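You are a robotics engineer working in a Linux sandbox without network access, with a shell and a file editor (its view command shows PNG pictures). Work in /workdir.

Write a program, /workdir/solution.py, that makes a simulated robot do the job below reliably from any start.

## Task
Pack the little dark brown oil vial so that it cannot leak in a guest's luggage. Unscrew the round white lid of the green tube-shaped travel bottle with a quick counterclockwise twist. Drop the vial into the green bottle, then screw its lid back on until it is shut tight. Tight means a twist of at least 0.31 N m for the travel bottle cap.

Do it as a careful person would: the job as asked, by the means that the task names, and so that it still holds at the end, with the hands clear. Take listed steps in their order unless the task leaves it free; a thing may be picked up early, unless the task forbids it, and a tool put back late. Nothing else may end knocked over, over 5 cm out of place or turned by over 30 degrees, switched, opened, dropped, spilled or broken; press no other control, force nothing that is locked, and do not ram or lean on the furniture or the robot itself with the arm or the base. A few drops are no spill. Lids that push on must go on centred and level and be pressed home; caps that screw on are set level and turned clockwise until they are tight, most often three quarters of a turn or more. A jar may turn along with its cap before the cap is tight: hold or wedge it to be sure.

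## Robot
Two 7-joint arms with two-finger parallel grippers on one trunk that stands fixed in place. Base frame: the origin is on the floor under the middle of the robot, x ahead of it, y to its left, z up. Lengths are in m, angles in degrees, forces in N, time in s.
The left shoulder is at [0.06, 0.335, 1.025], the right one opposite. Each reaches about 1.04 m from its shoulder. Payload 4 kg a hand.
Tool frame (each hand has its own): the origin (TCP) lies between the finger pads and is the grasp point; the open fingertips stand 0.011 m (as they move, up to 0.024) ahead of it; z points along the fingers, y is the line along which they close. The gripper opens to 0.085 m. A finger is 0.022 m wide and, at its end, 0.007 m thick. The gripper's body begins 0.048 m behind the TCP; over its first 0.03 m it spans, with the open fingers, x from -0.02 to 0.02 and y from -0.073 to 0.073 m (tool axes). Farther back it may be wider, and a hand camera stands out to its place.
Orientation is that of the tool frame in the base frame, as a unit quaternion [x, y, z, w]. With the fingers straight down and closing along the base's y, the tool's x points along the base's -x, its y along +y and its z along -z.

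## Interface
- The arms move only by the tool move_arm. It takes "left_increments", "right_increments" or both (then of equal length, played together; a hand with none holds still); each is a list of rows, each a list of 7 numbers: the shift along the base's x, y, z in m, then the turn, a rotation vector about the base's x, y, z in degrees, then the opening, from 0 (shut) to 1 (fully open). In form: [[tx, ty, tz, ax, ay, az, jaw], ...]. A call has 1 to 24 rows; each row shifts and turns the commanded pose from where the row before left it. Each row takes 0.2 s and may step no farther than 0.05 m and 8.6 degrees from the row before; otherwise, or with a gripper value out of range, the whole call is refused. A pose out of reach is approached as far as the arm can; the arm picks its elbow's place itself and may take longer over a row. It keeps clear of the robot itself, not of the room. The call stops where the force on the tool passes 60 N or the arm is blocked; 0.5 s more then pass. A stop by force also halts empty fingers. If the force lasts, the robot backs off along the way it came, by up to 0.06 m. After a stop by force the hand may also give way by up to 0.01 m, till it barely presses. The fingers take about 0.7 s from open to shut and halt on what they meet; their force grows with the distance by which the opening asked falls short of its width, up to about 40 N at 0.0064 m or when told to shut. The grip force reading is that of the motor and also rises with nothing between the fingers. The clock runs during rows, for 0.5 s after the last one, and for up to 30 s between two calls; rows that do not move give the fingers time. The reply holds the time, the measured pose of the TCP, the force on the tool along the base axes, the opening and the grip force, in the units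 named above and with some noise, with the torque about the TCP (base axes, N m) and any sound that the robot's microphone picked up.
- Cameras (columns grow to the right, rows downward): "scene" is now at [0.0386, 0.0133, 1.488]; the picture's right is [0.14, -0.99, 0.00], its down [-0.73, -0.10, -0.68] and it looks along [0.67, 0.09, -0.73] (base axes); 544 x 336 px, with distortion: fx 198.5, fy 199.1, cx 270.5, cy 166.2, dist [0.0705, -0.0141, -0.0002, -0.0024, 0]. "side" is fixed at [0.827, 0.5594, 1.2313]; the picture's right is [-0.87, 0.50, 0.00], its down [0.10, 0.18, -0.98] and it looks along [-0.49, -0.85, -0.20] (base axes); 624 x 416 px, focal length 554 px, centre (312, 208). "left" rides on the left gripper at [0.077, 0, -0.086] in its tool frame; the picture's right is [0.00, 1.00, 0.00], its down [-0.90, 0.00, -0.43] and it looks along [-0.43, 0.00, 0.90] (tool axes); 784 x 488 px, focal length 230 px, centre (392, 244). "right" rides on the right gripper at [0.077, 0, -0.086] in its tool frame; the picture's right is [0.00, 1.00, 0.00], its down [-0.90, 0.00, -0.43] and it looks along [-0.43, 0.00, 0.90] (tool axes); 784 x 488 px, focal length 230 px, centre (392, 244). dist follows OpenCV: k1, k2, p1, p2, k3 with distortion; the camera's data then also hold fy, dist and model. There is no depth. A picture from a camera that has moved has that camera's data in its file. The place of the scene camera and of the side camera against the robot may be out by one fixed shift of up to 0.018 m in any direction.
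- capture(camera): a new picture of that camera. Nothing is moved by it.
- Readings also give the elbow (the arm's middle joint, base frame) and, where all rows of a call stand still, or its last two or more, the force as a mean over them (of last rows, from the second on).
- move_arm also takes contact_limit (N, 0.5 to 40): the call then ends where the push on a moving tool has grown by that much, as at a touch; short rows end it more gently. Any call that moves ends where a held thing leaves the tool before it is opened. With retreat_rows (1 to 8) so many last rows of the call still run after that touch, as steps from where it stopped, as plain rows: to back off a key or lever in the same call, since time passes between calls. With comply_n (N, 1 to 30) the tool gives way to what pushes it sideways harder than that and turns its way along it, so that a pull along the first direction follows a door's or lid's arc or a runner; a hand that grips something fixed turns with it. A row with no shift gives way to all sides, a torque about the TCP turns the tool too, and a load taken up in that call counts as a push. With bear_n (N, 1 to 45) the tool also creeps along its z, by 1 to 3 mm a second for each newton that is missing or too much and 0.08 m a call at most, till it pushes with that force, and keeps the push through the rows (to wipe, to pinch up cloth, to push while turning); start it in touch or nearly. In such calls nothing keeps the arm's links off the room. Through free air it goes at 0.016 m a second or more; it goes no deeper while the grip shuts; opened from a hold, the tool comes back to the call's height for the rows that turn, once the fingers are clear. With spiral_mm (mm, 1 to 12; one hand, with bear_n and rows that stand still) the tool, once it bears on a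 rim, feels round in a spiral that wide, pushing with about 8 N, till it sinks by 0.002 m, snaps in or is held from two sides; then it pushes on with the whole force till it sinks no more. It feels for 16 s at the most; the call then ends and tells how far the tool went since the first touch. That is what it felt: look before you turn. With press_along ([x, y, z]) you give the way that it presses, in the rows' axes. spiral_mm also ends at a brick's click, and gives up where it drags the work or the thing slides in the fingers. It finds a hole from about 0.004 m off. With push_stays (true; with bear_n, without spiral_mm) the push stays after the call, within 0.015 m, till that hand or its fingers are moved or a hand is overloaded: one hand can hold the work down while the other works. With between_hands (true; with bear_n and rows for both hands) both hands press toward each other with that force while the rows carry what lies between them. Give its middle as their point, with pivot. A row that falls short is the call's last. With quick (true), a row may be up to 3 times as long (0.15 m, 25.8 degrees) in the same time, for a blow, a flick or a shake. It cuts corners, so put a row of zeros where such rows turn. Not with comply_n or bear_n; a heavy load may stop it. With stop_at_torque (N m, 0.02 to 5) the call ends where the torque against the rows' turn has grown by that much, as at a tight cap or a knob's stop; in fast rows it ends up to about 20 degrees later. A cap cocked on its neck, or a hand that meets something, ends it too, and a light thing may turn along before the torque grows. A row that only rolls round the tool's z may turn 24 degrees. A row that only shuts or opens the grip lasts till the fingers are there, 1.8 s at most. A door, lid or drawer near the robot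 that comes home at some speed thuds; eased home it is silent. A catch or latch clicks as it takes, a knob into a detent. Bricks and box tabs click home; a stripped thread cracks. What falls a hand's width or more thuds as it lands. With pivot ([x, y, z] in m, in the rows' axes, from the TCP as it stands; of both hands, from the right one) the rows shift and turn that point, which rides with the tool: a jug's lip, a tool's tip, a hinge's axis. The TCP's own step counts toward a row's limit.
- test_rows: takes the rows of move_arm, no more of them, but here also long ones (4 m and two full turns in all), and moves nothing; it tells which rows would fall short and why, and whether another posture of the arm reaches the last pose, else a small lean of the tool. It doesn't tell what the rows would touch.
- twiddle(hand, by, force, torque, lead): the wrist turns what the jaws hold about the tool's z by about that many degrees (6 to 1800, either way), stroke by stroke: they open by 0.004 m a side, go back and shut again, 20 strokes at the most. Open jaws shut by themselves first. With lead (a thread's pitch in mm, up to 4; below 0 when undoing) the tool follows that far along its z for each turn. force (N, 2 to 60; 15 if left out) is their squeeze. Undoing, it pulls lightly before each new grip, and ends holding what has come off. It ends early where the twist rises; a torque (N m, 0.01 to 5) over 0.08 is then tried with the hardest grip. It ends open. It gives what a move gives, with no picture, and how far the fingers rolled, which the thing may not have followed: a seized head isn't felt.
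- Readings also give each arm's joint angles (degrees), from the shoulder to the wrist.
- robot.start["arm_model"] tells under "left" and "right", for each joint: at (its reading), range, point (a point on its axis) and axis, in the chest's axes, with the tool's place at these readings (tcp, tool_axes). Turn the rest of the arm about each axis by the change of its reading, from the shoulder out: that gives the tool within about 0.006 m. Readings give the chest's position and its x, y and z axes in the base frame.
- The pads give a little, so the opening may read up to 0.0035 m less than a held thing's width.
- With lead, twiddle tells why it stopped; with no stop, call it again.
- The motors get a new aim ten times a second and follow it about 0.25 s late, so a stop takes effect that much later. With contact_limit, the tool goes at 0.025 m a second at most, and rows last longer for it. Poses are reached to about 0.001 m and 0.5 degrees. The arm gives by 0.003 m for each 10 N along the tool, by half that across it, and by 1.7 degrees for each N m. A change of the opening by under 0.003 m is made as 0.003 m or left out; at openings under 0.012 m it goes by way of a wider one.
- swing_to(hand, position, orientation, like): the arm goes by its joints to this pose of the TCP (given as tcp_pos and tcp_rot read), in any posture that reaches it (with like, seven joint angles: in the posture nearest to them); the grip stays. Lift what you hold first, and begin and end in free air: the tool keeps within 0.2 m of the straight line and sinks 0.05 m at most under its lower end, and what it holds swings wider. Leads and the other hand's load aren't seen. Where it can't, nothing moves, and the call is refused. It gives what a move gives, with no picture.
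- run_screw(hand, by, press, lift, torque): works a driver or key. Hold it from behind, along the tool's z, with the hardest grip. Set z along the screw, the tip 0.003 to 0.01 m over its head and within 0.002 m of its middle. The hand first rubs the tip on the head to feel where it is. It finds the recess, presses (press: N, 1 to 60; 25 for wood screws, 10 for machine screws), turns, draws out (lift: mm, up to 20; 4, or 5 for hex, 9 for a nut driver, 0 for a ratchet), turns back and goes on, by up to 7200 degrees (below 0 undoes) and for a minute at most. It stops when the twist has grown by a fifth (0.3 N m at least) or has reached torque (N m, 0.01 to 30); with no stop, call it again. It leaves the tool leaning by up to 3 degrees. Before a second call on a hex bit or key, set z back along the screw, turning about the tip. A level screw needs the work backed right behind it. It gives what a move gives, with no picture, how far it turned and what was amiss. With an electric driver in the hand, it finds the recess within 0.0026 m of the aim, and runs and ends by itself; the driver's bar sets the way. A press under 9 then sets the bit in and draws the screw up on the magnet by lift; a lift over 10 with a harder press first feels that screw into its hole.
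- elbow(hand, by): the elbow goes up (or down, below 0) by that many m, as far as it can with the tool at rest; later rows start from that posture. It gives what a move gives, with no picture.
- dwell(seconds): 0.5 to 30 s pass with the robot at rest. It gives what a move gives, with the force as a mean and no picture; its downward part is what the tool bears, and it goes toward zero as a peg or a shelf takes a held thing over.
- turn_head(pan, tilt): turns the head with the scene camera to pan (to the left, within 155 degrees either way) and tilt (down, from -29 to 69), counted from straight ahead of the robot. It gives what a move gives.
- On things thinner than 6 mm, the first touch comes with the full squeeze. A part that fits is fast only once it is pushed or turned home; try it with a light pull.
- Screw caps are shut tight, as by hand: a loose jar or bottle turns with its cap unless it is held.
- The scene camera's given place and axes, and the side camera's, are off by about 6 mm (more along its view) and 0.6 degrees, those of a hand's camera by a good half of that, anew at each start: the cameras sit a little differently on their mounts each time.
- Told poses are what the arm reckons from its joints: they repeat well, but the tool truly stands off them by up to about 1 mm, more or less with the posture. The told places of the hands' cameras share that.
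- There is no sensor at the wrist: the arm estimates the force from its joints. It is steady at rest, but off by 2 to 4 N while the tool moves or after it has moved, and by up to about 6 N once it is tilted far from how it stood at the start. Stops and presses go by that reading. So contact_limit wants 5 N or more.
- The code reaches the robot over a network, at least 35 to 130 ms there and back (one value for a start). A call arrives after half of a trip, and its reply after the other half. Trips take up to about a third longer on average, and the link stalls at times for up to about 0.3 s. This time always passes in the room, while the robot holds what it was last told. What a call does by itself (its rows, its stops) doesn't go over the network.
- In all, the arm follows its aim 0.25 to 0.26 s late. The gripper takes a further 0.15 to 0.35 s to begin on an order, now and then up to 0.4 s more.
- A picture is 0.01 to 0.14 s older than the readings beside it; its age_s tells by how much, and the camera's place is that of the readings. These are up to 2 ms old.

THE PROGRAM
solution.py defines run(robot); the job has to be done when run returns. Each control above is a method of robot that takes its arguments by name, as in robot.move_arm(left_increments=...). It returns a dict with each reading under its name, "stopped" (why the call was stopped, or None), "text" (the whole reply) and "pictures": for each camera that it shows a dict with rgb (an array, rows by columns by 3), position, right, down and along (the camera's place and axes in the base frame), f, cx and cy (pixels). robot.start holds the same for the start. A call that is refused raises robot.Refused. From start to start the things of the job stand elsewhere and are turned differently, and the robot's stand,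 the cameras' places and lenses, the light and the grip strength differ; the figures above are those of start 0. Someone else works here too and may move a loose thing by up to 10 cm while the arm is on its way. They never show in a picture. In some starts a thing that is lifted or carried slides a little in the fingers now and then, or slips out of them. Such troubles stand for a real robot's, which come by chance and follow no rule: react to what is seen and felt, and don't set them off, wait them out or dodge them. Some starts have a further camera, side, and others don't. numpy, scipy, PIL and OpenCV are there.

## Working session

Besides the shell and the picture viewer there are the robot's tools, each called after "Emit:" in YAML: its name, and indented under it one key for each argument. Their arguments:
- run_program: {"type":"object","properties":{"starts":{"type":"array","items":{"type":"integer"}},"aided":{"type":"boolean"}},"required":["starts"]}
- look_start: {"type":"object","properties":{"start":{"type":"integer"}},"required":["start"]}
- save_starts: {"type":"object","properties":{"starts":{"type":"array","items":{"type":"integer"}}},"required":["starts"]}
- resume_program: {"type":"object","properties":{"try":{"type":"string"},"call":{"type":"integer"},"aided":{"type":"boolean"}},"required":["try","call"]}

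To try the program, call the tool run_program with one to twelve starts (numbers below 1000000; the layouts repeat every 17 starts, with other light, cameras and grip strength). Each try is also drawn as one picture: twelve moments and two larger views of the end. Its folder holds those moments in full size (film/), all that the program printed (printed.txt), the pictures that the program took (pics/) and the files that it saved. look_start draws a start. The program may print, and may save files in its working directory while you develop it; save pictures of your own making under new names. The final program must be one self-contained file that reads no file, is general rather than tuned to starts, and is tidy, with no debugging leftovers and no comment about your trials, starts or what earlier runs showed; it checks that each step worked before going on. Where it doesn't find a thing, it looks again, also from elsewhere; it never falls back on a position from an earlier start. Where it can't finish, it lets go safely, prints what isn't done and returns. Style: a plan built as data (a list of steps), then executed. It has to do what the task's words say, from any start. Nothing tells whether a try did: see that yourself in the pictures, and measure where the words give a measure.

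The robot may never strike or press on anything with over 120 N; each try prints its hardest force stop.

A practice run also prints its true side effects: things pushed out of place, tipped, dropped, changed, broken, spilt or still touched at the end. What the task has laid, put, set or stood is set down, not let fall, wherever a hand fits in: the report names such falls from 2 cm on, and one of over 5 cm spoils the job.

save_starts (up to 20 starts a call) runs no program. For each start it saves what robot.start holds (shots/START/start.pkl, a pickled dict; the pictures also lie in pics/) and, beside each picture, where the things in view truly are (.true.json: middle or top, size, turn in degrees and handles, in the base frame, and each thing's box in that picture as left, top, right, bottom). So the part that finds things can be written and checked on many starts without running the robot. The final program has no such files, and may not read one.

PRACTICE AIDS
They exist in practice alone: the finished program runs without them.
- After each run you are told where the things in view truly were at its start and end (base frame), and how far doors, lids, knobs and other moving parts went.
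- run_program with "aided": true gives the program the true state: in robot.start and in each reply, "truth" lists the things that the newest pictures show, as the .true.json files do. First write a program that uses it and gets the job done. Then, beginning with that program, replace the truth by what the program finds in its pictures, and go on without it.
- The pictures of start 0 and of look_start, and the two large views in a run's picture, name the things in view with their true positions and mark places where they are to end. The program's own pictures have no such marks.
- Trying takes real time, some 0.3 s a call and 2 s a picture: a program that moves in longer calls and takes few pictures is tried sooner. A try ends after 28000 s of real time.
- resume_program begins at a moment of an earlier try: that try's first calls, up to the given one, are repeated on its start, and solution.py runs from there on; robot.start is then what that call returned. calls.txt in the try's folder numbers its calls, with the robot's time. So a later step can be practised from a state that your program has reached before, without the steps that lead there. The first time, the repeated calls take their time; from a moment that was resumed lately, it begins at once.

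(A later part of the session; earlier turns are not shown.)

```bash
cd /workdir; ls; ls runs | tail -20; cat build.sh; wc -l src/*.py; python sl.py 025_start89 | head -200
```

```text
build.sh
crops.py
dc.py
dd.py
ds.py
dv.py
dz.py
e1.py
e2.py
kin.py
lg.sh
log.txt
mm.py
mont.py
pics
runs
shots
sl.py
sm.py
solution.py
src
src_bak1
src_bak2
start0
summ.py
surveys.pkl
sv.py
t1.py
t10.py
t11.py
t12.py
t13.py
t14.py
t15.py
t16.py
t2.py
t20.py
t21.py
t22.py
t23.py
t24.py
t25.py
t26.py
t27.py
t3.py
t4.py
t5.py
t6.py
t7.py
t8.py
t9.py
tail.py
tk.py
tk2.py
top.py
truecal.pkl
v
vt.py
021_start76
022_start68
022_start70
022_start73
022_start76
023_start72
023_start73
023_start75
023_start77
024_start78
024_start79
024_start80
024_start82
024_start83
025_start85
025_start86
025_start87
025_start88
025_start89
025_start90
#!/bin/bash
# build.sh [extra dev files]: no argument builds the final program
cd /workdir; cat src/a_head.py src/b_vision.py src/c_hand.py src/d_job.py "$@" > solution.py; python -m pyflakes solution.py 2>/dev/null; python -c "import solution"; wc -l solution.py
  181 src/a_head.py
  286 src/b_vision.py
  158 src/c_hand.py
  581 src/d_job.py
    6 src/f1.py
    7 src/f2.py
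   12 src/f3.py
   25 src/f4.py
   23 src/f5.py
   10 src/f_base.py
   60 src/z_dev.py
 1349 total
##### 025_start89
[5] b[587,226].38e1,-2,0t0 v[636,-40].62e2,-1,0t0 [6] v.60e-1,0,0t0 [7] v.61e-1,0,0t0 
== calibrate t 
== find bottle [15] b[713,167].44e2,-2,0t0 v[605,-149].62e2,-2,0t0 
== hold the bo 
== unscrew the 
== lay the lid 
== drop the vi az169 t90 [21] v.55e1,0,0t0 [22] v.62e1,0,0t0 
== set the lid az162 t90 [24] l.76e0,0,0t0 [25] l.73e0,0,0t0 rise 2.9 
== screw the l 
== put the bot 
   !! TROUBLE the bottle does not come down on the counter 
== find bottle [32] b[710,166].39e0,-2,0t0 
== put the bot 
== check the r [35] b[709,166].38e-1,-2,0t0 
```

```bash
cd /workdir; cat src/a_head.py src/c_hand.py
```

```text
"""Pack the oil vial into the green travel bottle and screw the lid on tight.

The left hand holds the bottle by its side, the right hand handles lid and vial from above.
Things are found by fitting their outlines to the pictures of the two hand cameras.
Lengths are in m, angles in degrees, places in the base frame.
"""
from copy import copy
from dataclasses import dataclass, field, replace
from itertools import product
from typing import Callable

import cv2
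import numpy as np
from scipy.ndimage import binary_opening, map_coordinates
from scipy.spatial import cKDTree
from scipy.spatial.transform import Rotation
from scipy.stats import theilslopes

UP = np.array([0.0, 0.0, 1.0])


class Trouble(Exception):
    """A step did not work out; the scene has to be looked at anew."""


def expect(condition, trouble):
    if not condition:
        raise Trouble(trouble)


# ---------------------------------------------------------------- geometry

def norm(vectors):
    return np.linalg.norm(vectors, axis=-1)


def unit(vectors):
    return vectors / (norm(vectors)[..., None] + 1e-12)


def apart(a, b):
    """Distance as seen from above."""
    return norm(np.asarray(a)[..., :2] - np.asarray(b)[..., :2])


def heading(azimuth):
    return np.array([np.cos(np.radians(azimuth)), np.sin(np.radians(azimuth)), 0.0])


def bearing(vector):
    return float(np.degrees(np.arctan2(vector[1], vector[0])))


def nearest_angle(angle, to):
    return to + (angle - to + 180) % 360 - 180


def at_height(point, z):
    return np.array([point[0], point[1], z])


def between(start, end, count):
    """Evenly spaced points from start to end, or to each of many ends."""
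    return np.linspace(np.broadcast_to(start, np.shape(end)), end, count)


@dataclass(frozen=True)
class Pose:
    """A hand with its fingers toward azimuth, dipped by tilt and closing level.

    point is where the spot hold of the tool frame lies; it may also be many points at once.
    """
    point: np.ndarray
    azimuth: float
    tilt: float
    hold: np.ndarray = field(default_factory=lambda: np.zeros(3))

    @property
    def axes(self):
        level, dip = heading(self.azimuth), np.radians(self.tilt)
        x, z = level * np.sin(dip) + UP * np.cos(dip), level * np.cos(dip) - UP * np.sin(dip)
        return np.column_stack([x, np.cross(z, x), z])

    @property
    def tcp(self):
        return self.point - self.axes @ self.hold

    def at(self, point):
        return replace(self, point=point)

    def raised(self, by):
        return self.at(self.point + by * UP)

    def to_height(self, z):
        return self.at(at_height(self.point, z))

    def toward(self, goal, share):
        return Pose(self.point + share * (goal.point - self.point), self.azimuth + share * (goal.azimuth - self.azimuth),
                    self.tilt + share * (goal.tilt - self.tilt), goal.hold)

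    def backed(self, by):
        return self.at(self.point - by * self.axes[:, 2])


def finger_reach(opening):
    """How far the fingertips stand ahead of the TCP."""
    return float(np.interp(opening, [0, 0.02, 0.04, 0.06, 0.085], [0.0245, 0.024, 0.022, 0.0185, 0.011]))


# ---------------------------------------------------------------- things

@dataclass(frozen=True)
class Look:
    """How a round thing shows in pictures: in which layer, with which outlines, and how clearly at least.

    A shape is a profile of (height over the middle, radius) pairs, turned about the axis.
    """
    layer: str
    shapes: tuple
    least_score: float


@dataclass(frozen=True)
class Kind:
    name: str
    radius: float
    height: float
    upright: Look
    lying: Look = None
    upturned: Look = None

    def look(self, axis):
        return (self.upturned if axis[2] < -0.5 else self.lying if axis[2] < 0.5 else None) or self.upright


LID_SIDE = ((-0.007, 0.02), (0.007, 0.02))
LID_TOP = ((0.007, 0.02), (0.007, 0.02))
LID_HOLLOW = ((-0.007, 0.0168), (-0.007, 0.0168))
VIAL_PROFILE = ((-0.032, 0.012), (0.01, 0.012), (0.016, 0.009), (0.03, 0.009))
BOTTLE_CORE = ((-0.044, 0.017), (0.0485, 0.017))
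BOTTLE_UNDER_LID = ((-0.046, 0.018), (0.0385, 0.018))

BOTTLE = Kind("bottle", 0.021, 0.097, Look("green", (BOTTLE_CORE,), 0.23),
              lying=Look("green", (BOTTLE_UNDER_LID,), 0.23))
VIAL = Kind("vial", 0.012, 0.062, Look("dark", (VIAL_PROFILE,), 0.27),
            lying=Look("unlike wood", (VIAL_PROFILE,), 0.3))
LID = Kind("lid", 0.0203, 0.014, Look("white", (LID_SIDE, LID_TOP), 0.4),
           lying=Look("unlike wood", (LID_SIDE,), 0.36), upturned=Look("dark", (LID_HOLLOW,), 0.42))

LID_OVER_MIDDLE = 0.0455  # from the bottle's middle to that of its shut lid
VIAL_UNDER_MIDDLE = 0.0135  # from the bottle's middle to that of the vial inside


@dataclass(frozen=True)
class Thing:
    kind: Kind
    centre: np.ndarray
    axis: np.ndarray
    score: float = 1.0

    @property
    def seen(self):
        return self.score >= self.kind.look(self.axis).least_score

    @property
    def lying(self):
        return abs(self.axis[2]) < 0.5

    @property
    def half_height(self):
        return self.kind.radius if self.lying else self.kind.height / 2

    def surface(self, spacing=0.01):
        across = unit(np.cross(self.axis, [0.3, 0.5, 0.8]))
        turns = np.linspace(0, 2 * np.pi, 3 + int(6 * self.kind.radius / spacing), endpoint=False)
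        spokes = Rotation.from_rotvec(np.outer(turns, self.axis)).apply(across)
        half = self.axis * self.kind.height / 2
        spine = between(self.centre - half, self.centre + half, 2 + int(self.kind.height / spacing))
        return np.vstack([spine, *(spine + spoke * self.kind.radius for spoke in spokes)])


# ---------------------------------------------------------------- hands

SHOULDERS = {"left": np.array([0.06, 0.335, 1.025]), "right": np.array([0.06, -0.335, 1.025])}
WIDE_OPEN = 0.085
WRIST_BEHIND_TCP = 0.31
ROLL_RANGE = 150  # how far a hand that points down rolls either way from facing away from its shoulder
TOUCH = 7


def hand_spheres(pose, opening, load=None):
    """Centres and radii of spheres that cover a hand and what it carries."""
    half, tip = opening / 2, finger_reach(opening)
    finger = [(x, half + 0.0035, tip - back, 0.0055) for x in (-0.006, 0.006) for back in (0.005, 0.02)]
    finger += [(0, half + 0.01, tip - 0.04, 0.014), (0, 0.6 * half + 0.029, -0.06, 0.02), (0.075, 0.012, -0.1, 0.025)]
    spheres = np.array([(x, side * y, z, radius) for x, y, z, radius in finger for side in (-1, 1)]
                       + [(0, 0, -0.07, 0.022)] + [(0, 0, z, 0.046) for z in (-0.115, -0.17, -0.24, -0.31)])
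    offsets, radii = (spheres[:, :3] - pose.hold) @ pose.axes.T, spheres[:, 3]
    if load:
        shell = load.surface(spacing=0.025) - load.centre
        offsets, radii = np.vstack([offsets, shell]), np.r_[radii, np.zeros(len(shell))]
    return pose.point[..., None, :] + offsets, radii


def room(obstacles, spheres):
    """The least gap between the spheres and a tree of points, counted up to 0.03."""
    centres, radii = spheres
    return np.minimum((obstacles.query(centres, distance_upper_bound=0.08)[0] - radii).min(axis=-1), 0.03)


def gap_from_above(spheres, point):
    centres, radii = spheres
    return (apart(centres, point) - radii).min(axis=-1)


class Hand:
    def __init__(self, robot, name, readings):
        self.robot, self.name, self.readings = robot, name, readings
        self.shoulder = SHOULDERS[name]
        self.mount_error = np.zeros(3)
        self.azimuth = None  # counts whole turns too; known after the first swing
        self.jaw = 1.0
        self.hold = np.zeros(3)
        self.load = None
        self.width = 0.0

    @property
    def tcp(self):
        return np.array(self.readings[self.name + "_tcp_pos"])

    @property
    def axes(self):
        return Rotation.from_quat(self.readings[self.name + "_tcp_rot"]).as_matrix()

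    @property
    def opening(self):
        return self.readings[self.name + "_opening"]

    @property
    def twist(self):
        return self.readings[self.name + "_ft_torque"][2]

    @property
    def pose(self):
        tilt = np.degrees(np.arctan2(-self.axes[2, 2], self.axes[2, 0]))
        return Pose(self.tcp + self.axes @ self.hold, self.azimuth, tilt, self.hold)

    @property
    def height(self):
        return self.pose.point[2]

    def is_at(self, pose):
        now = self.pose
        return (np.array_equal(pose.hold, self.hold) and norm(pose.point - now.point) < 0.0015
                and np.hypot(pose.azimuth - now.azimuth, pose.tilt - now.tilt) < 1)

    def facing(self, point):
        return bearing(point - self.shoulder)

    def strain(self, pose):
        """How far the wrist is outside the span from the shoulder in which the arm works well."""
        span = norm(pose.backed(WRIST_BEHIND_TCP).tcp - self.shoulder)
        return np.maximum(span - 0.685, 0) + 3 * np.maximum(span - 0.72, 0) + 2 * np.maximum(0.29 - span, 0)

    def look(self):
        picture = self.robot.capture(camera=self.name)["pictures"][self.name]
        return View(picture, self.tcp, self.axes, self.opening, self.mount_error)

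    def swing(self, pose, like):
        self.readings.update(self.robot.swing_to(hand=self.name, position=pose.tcp.tolist(), like=like,
                                                 orientation=Rotation.from_matrix(pose.axes).as_quat().tolist()))
        expect(norm(self.tcp - pose.tcp) < 0.02, f"the {self.name} arm did not get to its starting pose")
        self.azimuth = pose.azimuth

    def play(self, steps, **options):
        """Run rows of shift and turn; tells why they were stopped, if they were."""
        for first in range(0, len(steps), 24):
            rows = [[*map(float, step), self.jaw] for step in steps[first:first + 24]]
            reply = self.robot.move_arm(**{self.name + "_increments": rows}, **options)
            self.readings.update(reply)
            halfway = self.azimuth + sum(row[5] for row in rows) / 2
            self.azimuth = nearest_angle(bearing(self.axes[:, 1]) + 90, halfway)
            if self.load and self.opening < self.width - 0.006:
                kind, self.load = self.load.kind, None
                raise Trouble(f"the {kind.name} slipped out of the {self.name} hand")
            if reply["stopped"]:
                return reply["stopped"]
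        return None

    def head_for(self, goal, step, **options):
        self.hold = goal.hold
        start = self.pose
        turn = np.hypot(goal.azimuth - start.azimuth, goal.tilt - start.tilt)
        count = int(max(norm(goal.point - start.point) / step, (turn + 1) / 8)) + 1
        way = [start.toward(goal, share) for share in np.linspace(0, 1, count + 1)]
        turns = [Rotation.from_matrix(b.axes @ a.axes.T).as_rotvec(degrees=True) for a, b in zip(way, way[1:])]
        unroll = Rotation.from_matrix(start.axes @ self.axes.T).as_rotvec(degrees=True)
        turns[0] = turns[0] + unroll * min(1.0, 0.5 / (norm(unroll) + 1e-9))
        return self.play(np.hstack([np.diff([pose.tcp for pose in way], axis=0), turns]), **options)

    def move(self, goal, step=0.025, opening=None):
        jaw = self.jaw if opening is None else min(opening / WIDE_OPEN, 1.0)
        if jaw == self.jaw and self.is_at(goal):
            return
        self.jaw = jaw
        stopped = self.head_for(goal, step)
        if not stopped and norm(self.pose.point - goal.point) > 0.004:
            stopped = self.head_for(goal, min(step, 0.01))
        expect(not stopped and norm(self.pose.point - goal.point) < 0.01, f"the {self.name} hand did not get through")

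    def feel(self, goal, step=0.003, force=TOUCH):
        """Move gently; tells whether something was met on the way."""
        return bool(self.head_for(goal, step, contact_limit=force))

    def roll(self, by, rows, rise=0.0, **options):
        return self.play([(0, 0, rise / rows, 0, 0, by / rows)] * rows, **options)

    def rest(self, rows, **options):
        return self.play([(0,) * 6] * rows, **options)

    def grip(self, thing, width):
        self.jaw = 0.0
        self.rest(1)
        expect(abs(self.opening - width) < 0.007, f"the {self.name} hand did not get hold of the {thing.kind.name}")
        self.load, self.width = thing, self.opening

    def release(self, opening):
        self.load, self.jaw = None, min(opening / WIDE_OPEN, 1.0)
        self.rest(1)

    def set_down(self, pose):
        """Lower the load till it stands, even if it has slid in the fingers."""
        if self.height > pose.point[2] + 0.02:
            self.move(pose.raised(0.014), step=0.015)
        if self.feel(pose.raised(-0.006)) and self.height > pose.point[2] + 0.006:
            self.feel(pose.raised(-0.006))
        expect(self.height < pose.point[2] + 0.015, f"the {self.load.kind.name} does not come down on the counter")
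```

```bash
cd /workdir; cat src/d_job.py
```

```text
# ---------------------------------------------------------------- the job

USUAL_COUNTER_HEIGHT = 0.86
TRAVEL_HEIGHT = 0.15  # over the counter: there the fingers clear all that stands within reach
SIDING = np.array([0.6, -0.3, 0.0])  # before the right shoulder, out of the left hand's way
MIDWAY = np.array([0.6, 0.0, 0.0])  # within easy reach of both hands

LEFT_PARKED = Pose(np.array([0.42, 0.36, 1.06]), -50, 25)
LEFT_POSTURE = [-45, 15, 10, 126, 115, -80, -38]
RIGHT_POSTURE = [0, 10, 0, 80, 0, 75, 160]
LOOKOUTS = [Pose(np.array(place), azimuth, tilt) for place, azimuth, tilt in (
    ((0.5, -0.33, 1.15), 160, 105), ((0.5, -0.08, 1.13), 180, 105), ((0.5, 0.08, 1.13), 185, 90),
    ((0.55, -0.15, 1.15), 0, 60), ((0.55, -0.45, 1.1), 20, 60))]

BOTTLE_TILT = 12
BOTTLE_HOLD = np.array([0.0074, 0.0, 0.0035])
BOTTLE_OPENING = 0.062
BOTTLE_LIFT = 0.014
LID_OPENING = 0.053
ROLLS_AT_TILT = {90: (0, ROLL_RANGE), 65: (0, 100), 45: (0, 60), 115: (70, ROLL_RANGE)}  # within the wrist's limits
TIP_FROM, TIP_TO = 115, 25  # tilts of the right hand for a quarter turn of what it holds

PITCH = 0.004
OVER_RIM = 0.015
TIGHTENING_TORQUE = 0.6
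PROOF_TORQUE = 0.45  # the 0.31 N m asked for, and a margin for the arm's estimate


def grip_width(thing):
    """The vial is taken by its cap where it stands, all else across its full width."""
    return 0.018 if thing.kind is VIAL and not thing.lying else 2 * thing.kind.radius


def open_for(thing):
    return 2 * thing.kind.radius + 0.018


def grasp_from_above(thing, azimuth, tilt):
    """Grasp with the fingertips' lowest corner at a set height, whatever their tilt."""
    corner = -0.009 if thing.lying else {VIAL: 0.017, LID: -0.004, BOTTLE: 0.02}[thing.kind]
    dip, bite = np.radians(tilt), 0.004
    over_middle = corner + bite * np.sin(dip) + 0.011 * abs(np.cos(dip))
    pose = Pose(thing.centre, azimuth, tilt)
    return replace(pose, hold=np.array([0, 0, finger_reach(grip_width(thing)) - bite]) - over_middle * pose.axes[2])


class Job:
    def __init__(self, robot):
        readings = dict(robot.start)
        self.left, self.right = Hand(robot, "left", readings), Hand(robot, "right", readings)
        self.calibrated = False
        self.counter = None
        self.bottle = None
        self.home = None  # where the bottle was first taken from
        self.loose = {}  # lid and vial, while they are on the counter by themselves
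        self.opened = self.lid_on = self.vial_in = self.seated = self.tight = self.finished = False
        self.top_measured = False
        self.screwed = 0.0

    # ------------------------------------------------------------ looking

    def park(self):
        if self.left.azimuth is None or self.right.azimuth is None:
            self.left.swing(LEFT_PARKED, LEFT_POSTURE)
            self.right.swing(LOOKOUTS[0], RIGHT_POSTURE)
        self.park_right()
        self.park_left()

    def calibrate(self):
        self.park()
        views = [self.right.look()]
        self.right.move(LOOKOUTS[1])
        self.right.mount_error = mount_error(views + [self.right.look()])
        self.left.mount_error = mount_error([self.left.look()])
        self.calibrated = True

    def survey(self):
        self.park()
        views, missing = [self.left.look()], None
        for lookout in LOOKOUTS:
            self.right.move(lookout)
            views.append(self.right.look())
            if len(views) >= 3:
                missing = self.locate(views)
                if not missing:
                    return
        raise Trouble(f"the {missing.name} is nowhere to be seen")

    def locate(self, views):
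        """Take in where bottle, lid and vial are; gives the first that is not found."""
        counter = self.counter or Counter(views, USUAL_COUNTER_HEIGHT)
        bottle, lid = counter.find_bottle(views)
        if not bottle.seen:
            return BOTTLE
        with_bottle = {LID: lid.seen or bottle.lying and self.lid_on, VIAL: self.vial_in}
        loose = counter.find_loose([kind for kind in with_bottle if not with_bottle[kind]], views, bottle)
        if VIAL in loose and self.opened:
            inside = vial_inside(bottle, views)
            if inside.seen and inside.score > loose[VIAL].score:
                del loose[VIAL]
        for thing in loose.values():
            if not thing.seen:
                return thing.kind
        known = self.bottle
        self.bottle, self.loose, self.lid_on, self.vial_in = bottle, loose, LID not in loose, VIAL not in loose
        if not bottle.lying and self.lid_on:
            self.note_bottle(lid.centre, counter)
        elif not bottle.lying and known and apart(bottle.centre, known.centre) < 0.01:
            self.note_bottle(known.centre, counter)  # measured at the lid, which shows far better than the open bottle
        if loose:
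            self.seated = self.tight = False
        if not self.counter:
            counter.map_clutter([self.bottle, *self.loose.values()])
            self.counter = counter
        return None

    def note_bottle(self, place, counter=None):
        self.bottle = replace(self.bottle, centre=at_height(place, (counter or self.counter).top + BOTTLE.height / 2))

    def sight_bottle(self):
        """Make sure that the bottle stands before the left hand, and go by its lid if that is on."""
        views = [self.left.look()]
        body = search(BOTTLE, views, self.counter.places(BOTTLE.height / 2, near=self.bottle.centre))
        mark = lid_of(body, views) if self.lid_on else body
        expect(body.seen and mark.seen and apart(mark.centre, self.bottle.centre) < 0.015,
               "the bottle is no longer where it was")
        if self.lid_on:
            self.note_bottle(mark.centre)

    def look_for_vial_inside(self):
        self.vial_in = vial_inside(self.bottle, [self.left.look()]).seen
        expect(self.vial_in, "the vial is not seen inside the bottle")

    def sight(self, thing):
        """Look closely at a thing on the counter under the right hand."""
        places = self.counter.places(thing.half_height, near=thing.centre)
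        found = search(thing.kind, [self.right.look()], places, [thing.axis])
        expect(found.seen and apart(found.centre, thing.centre) < 0.015, f"the {thing.kind.name} is no longer where it was")
        return found

    def sight_lid(self):
        """Look at the lid on the bottle with both cameras; its height comes from both, its place from above."""
        views = [self.right.look(), self.left.look()]
        lid = fit(LID, views[:1], lid_of(self.bottle, views).centre, shifts=0.4 * LEVEL)
        expect(lid.seen and apart(lid.centre, self.bottle.centre) < 0.01, "the lid is not on the bottle")
        return lid

    # ------------------------------------------------------------ planning

    def obstacles(self, without):
        things = [thing for thing in (self.bottle, *self.loose.values()) if thing.kind is not without]
        points = [self.counter.clutter, *(thing.surface() for thing in things)]
        if self.left.load and without is not BOTTLE:
            centres, radii = hand_spheres(self.left.pose, self.left.opening)
            points += [centres + radii[:, None] * unit(np.array(way)) for way in product((-1, 0, 1), repeat=3)]
        return cKDTree(np.vstack(points))

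    def bottle_grasp(self, azimuth):
        return Pose(self.bottle.centre, azimuth, BOTTLE_TILT, BOTTLE_HOLD)

    def plan_hold(self):
        """The left hand's pose with the bottle where the right hand can work on it, or back home."""
        start, obstacles = self.bottle.centre, self.obstacles(without=BOTTLE)
        sites = np.vstack([start, self.counter.work_places(BOTTLE.height / 2)])
        merit = (1.5 * np.minimum(self.counter.inland(sites), 0.1) - 0.3 * apart(sites, start)
                 - 0.02 * (apart(sites, start) > 0)
                 - 6 * self.right.strain(Pose(sites + UP * (TRAVEL_HEIGHT - BOTTLE.height / 2), 0, 90)))
        if self.tight:
            sites, merit = self.home[None], np.zeros(1)
        options = []
        for azimuth in range(-85, -24, 5):
            grasp = self.bottle_grasp(azimuth)
            way_in = grasp.at(between(grasp.backed(0.11).point, start, 7))
            carry = grasp.at(between(start, sites, 7)[1:]).raised(BOTTLE_LIFT)
            there = hand_spheres(grasp.at(sites), BOTTLE_OPENING, self.bottle)
            score = (merit - 0.0004 * abs(azimuth + 50)
                     + 12 * min(room(obstacles, hand_spheres(way_in, BOTTLE_OPENING)).min(), 0.015)
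                     + 8 * np.minimum(room(obstacles, hand_spheres(carry, BOTTLE_OPENING, self.bottle)).min(axis=0), 0.015)
                     + sum(2 * np.minimum(gap_from_above(there, thing.centre), 0.075) for thing in self.loose.values())
                     - 6 * (self.left.strain(way_in).max() + self.left.strain(grasp.at(sites))
                            + self.left.strain(LEFT_PARKED.toward(grasp.backed(0.11).raised(0.1), 0.6))))
            options.append((score.max(), grasp.at(sites[np.argmax(score)])))
        return max(options, key=lambda option: option[0])[1]

    def plan_grasp(self, thing):
        """The right hand's best grasp of a thing on the counter; the camera should see it against the top."""
        obstacles, facing = self.obstacles(without=thing.kind), self.right.facing(thing.centre)
        if thing.lying:
            rolls = [nearest_angle(bearing(thing.axis) + half_turn - facing, 0) for half_turn in (0, 180)]
        else:
            rolls = range(-ROLL_RANGE, ROLL_RANGE + 1, 15)
        choices = [(roll, tilt) for roll in rolls for tilt in ((90, 65, 115) if thing.lying else (90, 65, 45))
                   if ROLLS_AT_TILT[tilt][0] <= abs(roll) <= ROLLS_AT_TILT[tilt][1]]

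        def leeway(grasp):
            way_in = grasp.at(between(grasp.backed(0.05).raised(0.03).point, grasp.point, 5))
            return room(obstacles, hand_spheres(way_in, open_for(thing))).min()

        def merit(grasp):
            backdrop = self.counter.inland(thing.centre - thing.kind.height * heading(grasp.azimuth))
            return (10 * min(leeway(grasp), 0.015) - 6 * self.right.strain(self.aloft(grasp)) + min(backdrop, 0.01)
                    - 0.002 * abs(grasp.tilt - 90) - 0.0001 * abs(grasp.azimuth - facing - ROLL_RANGE))

        grasp = max((grasp_from_above(thing, facing + roll, tilt) for roll, tilt in choices), key=merit)
        expect(self.right.strain(grasp) < 0.1, f"the {thing.kind.name} is out of reach")
        expect(not self.left.load or leeway(grasp) > 0, f"there is no room to take the {thing.kind.name}")
        return grasp

    def plan_place(self, thing, near, stances):
        """A free place near a point where the right hand has room in these poses (their points aside)."""
        places = self.counter.work_places(thing.half_height)
        obstacles = self.obstacles(without=thing.kind)
        others = cKDTree(obstacles.data[:, :2]).query(places[:, :2])[0]
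        score = (2 * np.minimum(others, 0.075) + 1.5 * np.minimum(self.counter.inland(places), 0.1)
                 - 0.6 * apart(places, near)
                 + np.min([10 * np.minimum(room(obstacles, hand_spheres(pose.at(places), open_for(thing), thing)), 0.02)
                           - 6 * self.right.strain(self.aloft(pose.at(places))) for pose in stances], axis=0))
        return places[np.argmax(score)]

    def fallen(self):
        return [thing for thing in (self.bottle, *self.loose.values()) if thing.axis[2] < 0.5]

    def crowded(self):
        """Whether something lies too close to the standing bottle for the right hand to take it."""
        return not self.bottle.lying and any(apart(thing.surface(), self.bottle.centre).min() < 0.036
                                             for thing in self.loose.values())

    def in_the_way(self):
        """Loose things that the carried bottle would hit, or that the left hand would then shut in."""
        site = self.plan_hold()
        way = site.at(between(site.at(self.bottle.centre).backed(0.11).point, self.bottle.centre, 7))
        carry = site.at(between(self.bottle.centre, site.point, 12)).raised(BOTTLE_LIFT)
        there = hand_spheres(site, BOTTLE_OPENING, self.bottle)
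        return [thing for thing in self.loose.values()
                if gap_from_above(there, thing.centre) < 0.05
                or room(cKDTree(thing.surface()), hand_spheres(way, BOTTLE_OPENING)).min() < 0.006
                or room(cKDTree(thing.surface()), hand_spheres(carry, BOTTLE_OPENING, self.bottle)).min() < 0.006]

    # ------------------------------------------------------------ the left hand

    def take_bottle(self, azimuth):
        standoff = self.bottle_grasp(azimuth).backed(0.11)
        self.left.move(standoff.raised(0.1), opening=BOTTLE_OPENING)
        self.left.move(standoff)
        self.sight_bottle()
        self.close_on_bottle(azimuth)
        if self.home is None:
            self.home = self.bottle.centre

    def close_on_bottle(self, azimuth):
        self.left.move(self.bottle_grasp(azimuth).backed(0.05), step=0.015)
        self.sight_bottle()
        self.left.move(self.bottle_grasp(azimuth), step=0.015)
        self.left.grip(self.bottle, 2 * BOTTLE.radius)

    def carry_bottle(self, site):
        """Set the bottle down at the site, with the open fingers round it."""
        self.left.move(self.left.pose.raised(BOTTLE_LIFT), step=0.004)
        self.left.move(site.raised(BOTTLE_LIFT), step=0.012)
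        self.bottle = replace(self.bottle, centre=site.point)
        self.left.set_down(site)
        self.left.release(BOTTLE_OPENING)

    def park_left(self):
        if self.left.load:
            standing = self.left.pose.to_height(self.bottle.centre[2])
            if self.left.height > standing.point[2] + 0.004:
                self.left.feel(standing)
        if self.left.tcp[2] < LEFT_PARKED.point[2] - 0.08:
            self.left.release(BOTTLE_OPENING)
            self.left.move(self.left.pose.backed(0.08), step=0.015)
            self.left.move(self.left.pose.raised(0.1))
        self.left.move(LEFT_PARKED, opening=WIDE_OPEN)

    # ------------------------------------------------------------ the right hand

    def aloft(self, pose):
        """The pose, raised to the travelling height if it is lower."""
        return pose.raised(np.maximum(self.counter.top + TRAVEL_HEIGHT - pose.tcp[..., 2:], 0))

    def travel(self, pose, opening):
        """Bring the empty right hand to a pose, over the top of everything."""
        if apart(self.right.tcp, pose.tcp) > 0.01 or abs(self.right.azimuth - pose.azimuth) > 10:
            self.right.move(self.aloft(self.right.pose))
            if pose.tilt > 90:  # the wrist cannot roll through all angles while it leans that far
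                here = self.right.pose
                azimuth = self.right.facing(here.point) + pose.azimuth - self.right.facing(pose.point)
                self.right.move(replace(here, azimuth=azimuth, tilt=90))
            self.right.move(self.aloft(pose), opening=opening)
        self.right.move(pose, opening=opening)

    def fetch(self, thing, grasp):
        """Look, close in, look again, and take hold of a thing on the counter."""
        self.travel(grasp.backed(0.05).raised(0.03), open_for(thing))
        for back in (0.025, 0.0):
            found = self.sight(thing)
            turn = nearest_angle(bearing(found.axis) - bearing(thing.axis), 0) if thing.lying else 0
            thing, grasp = found, replace(grasp, point=found.centre, azimuth=grasp.azimuth + turn)
            touched = self.right.feel(grasp.backed(back), step=0.005, force=2 * TOUCH)
            expect(not touched, f"the fingers met something on the way to the {thing.kind.name}")
        self.right.grip(thing, grip_width(thing))
        self.loose.pop(thing.kind, None)

    def carry(self, goal):
        """Bring the right hand's load over a goal, no higher than it takes to clear what is on the way."""
        start, obstacles = self.right.pose, self.obstacles(without=self.right.load.kind)
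        lowest = max(self.counter.top + self.right.load.half_height + 0.02, goal.point[2])
        for height in np.arange(lowest, lowest + 0.12, 0.02):
            way = between(at_height(start.point, height), at_height(goal.point, height), 12)[2:]
            if min(room(obstacles, hand_spheres(pose.at(way), self.right.opening, self.right.load)).min()
                   for pose in (start, goal)) > 0.005:
                break
        height = max(height, start.point[2])
        self.right.move(start.to_height(height), step=0.012)
        self.right.move(goal.to_height(height), step=0.015)

    def put_down(self, pose, axis):
        """Set the right hand's load down under it, where it then has this axis, and leave it."""
        thing = self.right.load = replace(self.right.load, axis=axis)
        pose = pose.to_height(self.counter.top + thing.half_height)
        self.right.set_down(pose)
        thing = replace(thing, centre=at_height(self.right.pose.point, pose.point[2]))
        self.right.release(open_for(thing))
        self.right.move(self.right.pose.raised(0.002).backed(0.04), step=0.01)
        if thing.kind is BOTTLE:
            self.bottle = thing
        else:
            self.loose[thing.kind] = thing
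        return thing

    def put_aside(self, near):
        thing, start = self.right.load, self.right.pose
        goal = self.moved_to(self.plan_place(thing, near, [self.moved_to(near)]))
        self.carry(goal)
        return self.put_down(goal, Rotation.from_rotvec(UP * (goal.azimuth - start.azimuth), degrees=True).apply(thing.axis))

    def stand_up(self, thing):
        """Lay a fallen thing where there is room, then tip it by quarter turns till its top is up."""
        near = MIDWAY if thing.kind is BOTTLE else SIDING
        azimuth = self.right.facing(near) + 75
        stances = [replace(grasp_from_above(thing, azimuth, TIP_FROM), tilt=tilt) for tilt in (TIP_FROM, 70, TIP_TO)]
        place = self.plan_place(thing, near, stances)
        askew = nearest_angle(azimuth - bearing(thing.axis), 0) if thing.lying else 0
        if apart(place, thing.centre) > 0.02 or abs(askew) > 15:
            self.fetch(thing, self.plan_grasp(thing))
            goal = replace(self.right.pose, point=place,
                           azimuth=nearest_angle(self.right.azimuth + askew, self.right.facing(place)))
            self.carry(goal)
            thing = self.put_down(goal, heading(azimuth) if thing.lying else thing.axis)
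        while thing.axis[2] < 0.5:
            along = nearest_angle(bearing(thing.axis), azimuth) if thing.lying else azimuth
            self.fetch(thing, grasp_from_above(thing, along, TIP_FROM))
            swept = np.hypot(thing.kind.radius, thing.kind.height / 2)
            lifted = self.right.pose.to_height(self.counter.top + swept + 0.008)
            self.right.move(lifted, step=0.006)
            self.right.move(replace(lifted, tilt=TIP_TO))
            thing = self.put_down(self.right.pose, UP if thing.lying else heading(self.right.azimuth))

    def take_lid_on_bottle(self, roll):
        """Grip the lid on the bottle from straight above, with the hand rolled by so much."""
        lid = Thing(LID, self.bottle.centre + UP * LID_OVER_MIDDLE, UP)
        grasp = grasp_from_above(lid, self.right.facing(lid.centre) + roll, 90)
        self.travel(grasp.raised(0.032), LID_OPENING + 0.01)
        lid = self.sight_lid()
        self.note_bottle(lid.centre)
        if not self.top_measured:
            self.adopt_height(lid)
        self.right.move(grasp.at(lid.centre).raised(0.015), step=0.008, opening=LID_OPENING)
        self.right.move(grasp.at(lid.centre), step=0.005)
        self.right.grip(lid, 2 * LID.radius)

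    def adopt_height(self, shut_lid):
        """Take the counter's height from the closely seen lid, and correct all that stands on it."""
        rise = shut_lid.centre[2] - LID_OVER_MIDDLE - self.bottle.centre[2]
        self.counter.top += rise
        self.bottle = replace(self.bottle, centre=self.bottle.centre + rise * UP)
        self.loose = {kind: replace(thing, centre=thing.centre + rise * UP) for kind, thing in self.loose.items()}
        self.top_measured = True

    def moved_to(self, place):
        """The right hand's pose at another place, rolled as it is against its arm."""
        start = self.right.pose
        roll = np.clip(start.azimuth - self.right.facing(start.point), -ROLL_RANGE, ROLL_RANGE)
        return replace(start, point=place, azimuth=self.right.facing(place) + roll)

    def bring_over_mouth(self):
        """Carry the right hand's load low to the bottle's side, then up and over its mouth."""
        start, load = self.right.pose, self.right.load
        over = self.moved_to(self.bottle.centre + UP * (BOTTLE.height / 2 + OVER_RIM + load.half_height))
        if abs(start.tilt - 90) > 5:
            over = replace(over, azimuth=self.right.facing(over.point))
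        if apart(start.point, over.point) > 0.12:
            beside = over.point + 0.09 * unit(at_height(start.point - over.point, 0))
            self.carry(start.at(at_height(beside, start.point[2])))
        self.right.move(self.right.pose.to_height(over.point[2]), step=0.015)
        self.right.move(over, step=0.015)
        return over

    def enter_mouth(self, over, depth, enough, **feeling):
        """Lower the load past the rim, by depth at the most; where it meets the rim, feel round for the mouth.

        The left fingers centre the bottle between them, so further tries are made along them.
        """
        rim = over.point[2] - OVER_RIM
        for shift in (0.0, -0.007, 0.007):
            self.right.move(over.at(over.point + shift * heading(self.left.azimuth)), step=0.008)
            self.right.feel(self.right.pose.to_height(rim - depth), step=0.004)
            met = self.right.height
            if met < rim - enough:
                return
            self.right.rest(3, press_along=[0, 0, -1], **feeling)
            if self.right.height < met - 0.004 or self.right.height < rim - enough:
                return
            self.right.move(self.right.pose.to_height(over.point[2]), step=0.008)
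        raise Trouble(f"the {self.right.load.kind.name} does not find the bottle's mouth")

    def park_right(self):
        if self.right.load and not (self.lid_on and self.right.load.kind is LID):
            if apart(self.right.pose.point, self.bottle.centre) < 0.03:
                self.right.move(self.right.pose.raised(0.03), step=0.008)
            self.put_aside(self.right.pose.point)
        if self.right.tcp[2] < LOOKOUTS[0].point[2] - 0.1:
            self.right.release(max(self.right.opening + 0.013, 0.04))
            self.right.head_for(self.aloft(self.right.pose.raised(0.03)), step=0.01)
            self.right.move(replace(LOOKOUTS[0], azimuth=self.right.azimuth, tilt=90))
        self.right.move(LOOKOUTS[0], opening=WIDE_OPEN)

    # ------------------------------------------------------------ steps

    def make_room(self):
        site = self.plan_hold()
        self.take_bottle(site.azimuth)
        self.carry_bottle(site)
        self.park_left()

    def stand_up_fallen(self):
        for thing in self.fallen():
            self.stand_up(thing)
        self.survey()
        expect(not self.fallen(), "something is still lying over")

    def clear_the_way(self):
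        for thing in self.in_the_way():
            self.fetch(thing, self.plan_grasp(thing))
            self.put_aside(SIDING)
        self.park_right()

    def hold_bottle(self):
        site = self.plan_hold()
        stays = apart(site.point, self.bottle.centre) < 0.005
        self.take_bottle(site.azimuth)
        if not stays:
            self.carry_bottle(site)
            self.close_on_bottle(site.azimuth)
        if self.vial_in:
            self.look_for_vial_inside()

    def unscrew(self):
        for _ in range(3):
            self.take_lid_on_bottle(-ROLL_RANGE)
            self.right.roll(2 * ROLL_RANGE, 15, rise=PITCH * 2 * ROLL_RANGE / 360, quick=True)
            if not self.right.feel(self.right.pose.raised(0.022), force=10):
                self.opened, self.lid_on = True, False
                return
            self.right.release(LID_OPENING)
        raise Trouble("the lid does not come off")

    def lay_lid_aside(self):
        self.put_aside(self.bottle.centre + 0.1 * heading(self.left.azimuth - 20))

    def drop_vial(self):
        vial = self.loose[VIAL]
        self.fetch(vial, self.plan_grasp(vial))
        self.enter_mouth(self.bring_over_mouth(), depth=0.046, enough=0.026, bear_n=4, spiral_mm=6)
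        self.right.release(open_for(vial))
        self.right.move(self.right.pose.raised(0.04))
        self.look_for_vial_inside()

    def seat_lid(self):
        lid = self.loose[LID]
        self.fetch(lid, self.plan_grasp(lid))
        self.enter_mouth(self.bring_over_mouth(), depth=0.0115, enough=0.0045, bear_n=8, spiral_mm=4)
        self.right.release(LID_OPENING)
        self.right.move(self.right.pose.raised(0.028), step=0.008)
        self.lid_on, self.screwed = True, 0.0
        self.seated = self.lid_rise() < 0.0065
        expect(self.seated, "the lid does not sit on the thread")

    def lid_rise(self):
        """How much higher the lid is than when shut."""
        return self.sight_lid().centre[2] - self.bottle.centre[2] - LID_OVER_MIDDLE

    def turn_home(self):
        """Turn the gripped lid clockwise till it resists; gives the twist that it then bears at rest."""
        for angle in (200, 90):
            if self.right.roll(-angle, 24, bear_n=6, stop_at_torque=TIGHTENING_TORQUE):
                for nudge in (4, 2, 2, 2, 2, 2, 2):
                    self.right.roll(-nudge, 2)
                    if self.right.twist >= TIGHTENING_TORQUE:
                        break
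                break
        self.right.rest(3)
        twist = self.right.twist
        self.right.release(LID_OPENING)
        self.right.rest(3)
        return twist - self.right.twist

    def tighten(self):
        for _ in range(4):
            self.take_lid_on_bottle(ROLL_RANGE)
            start = self.right.azimuth
            twist = self.turn_home()
            self.screwed += start - self.right.azimuth
            self.right.move(self.right.pose.raised(0.03), step=0.008)
            if twist >= PROOF_TORQUE:
                self.seated = self.tight = self.screwed > 220 or self.lid_rise() < 0.0015
                expect(self.tight, "the lid has jammed before it is down")
                return
        self.seated = False
        raise Trouble("the lid does not get tight")

    def put_bottle_back(self):
        self.park_right()
        if apart(self.bottle.centre, self.home) > 0.02:
            if self.left.load:
                site = self.left.pose.at(at_height(self.home, self.bottle.centre[2]))
            else:
                site = self.plan_hold()
                self.take_bottle(site.azimuth)
            self.carry_bottle(site)
        self.park_left()

    def check(self):
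        self.survey()
        expect(self.tight and not self.fallen(), "the bottle does not stand shut with the vial inside")
        self.finished = True


@dataclass(frozen=True)
class Step:
    name: str
    act: Callable
    needed: Callable


PLAN = [
    Step("calibrate the hand cameras", Job.calibrate, lambda job: not job.calibrated),
    Step("find bottle, lid and vial", Job.survey, lambda job: True),
    Step("move the bottle off what lies against it", Job.make_room, Job.crowded),
    Step("stand up what has fallen", Job.stand_up_fallen, Job.fallen),
    Step("clear the way for the bottle", Job.clear_the_way, lambda job: job.loose and job.in_the_way()),
    Step("hold the bottle", Job.hold_bottle, lambda job: not job.tight),
    Step("unscrew the lid", Job.unscrew, lambda job: job.lid_on and not job.seated),
    Step("lay the lid aside", Job.lay_lid_aside, lambda job: job.right.load),
    Step("drop the vial in", Job.drop_vial, lambda job: not job.vial_in),
    Step("set the lid on", Job.seat_lid, lambda job: not job.seated),
    Step("screw the lid tight", Job.tighten, lambda job: not job.tight),
    Step("put the bottle back", Job.put_bottle_back, lambda job: True),
    Step("check the result", Job.check, lambda job: True),
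]
ATTEMPTS = 10


def run(robot):
    """Go through the plan; after a trouble, look afresh and do what is still needed."""
    job = Job(robot)
    for _ in range(ATTEMPTS):
        try:
            for step in PLAN:
                if step.needed(job):
                    step.act(job)
            print("Done: the vial is in the bottle and the lid is tight.")
            return
        except (Trouble, robot.Refused) as trouble:
            print(f"Could not {step.name}: {trouble}.")
    try:
        job.park()
    except (Trouble, robot.Refused) as trouble:
        print(f"Could not withdraw the hands: {trouble}.")
    goals = {"vial in the bottle": job.vial_in, "lid screwed back tight": job.tight, "final check": job.finished}
    print("Not done:", ", ".join(goal for goal, met in goals.items() if not met) + ".")
```

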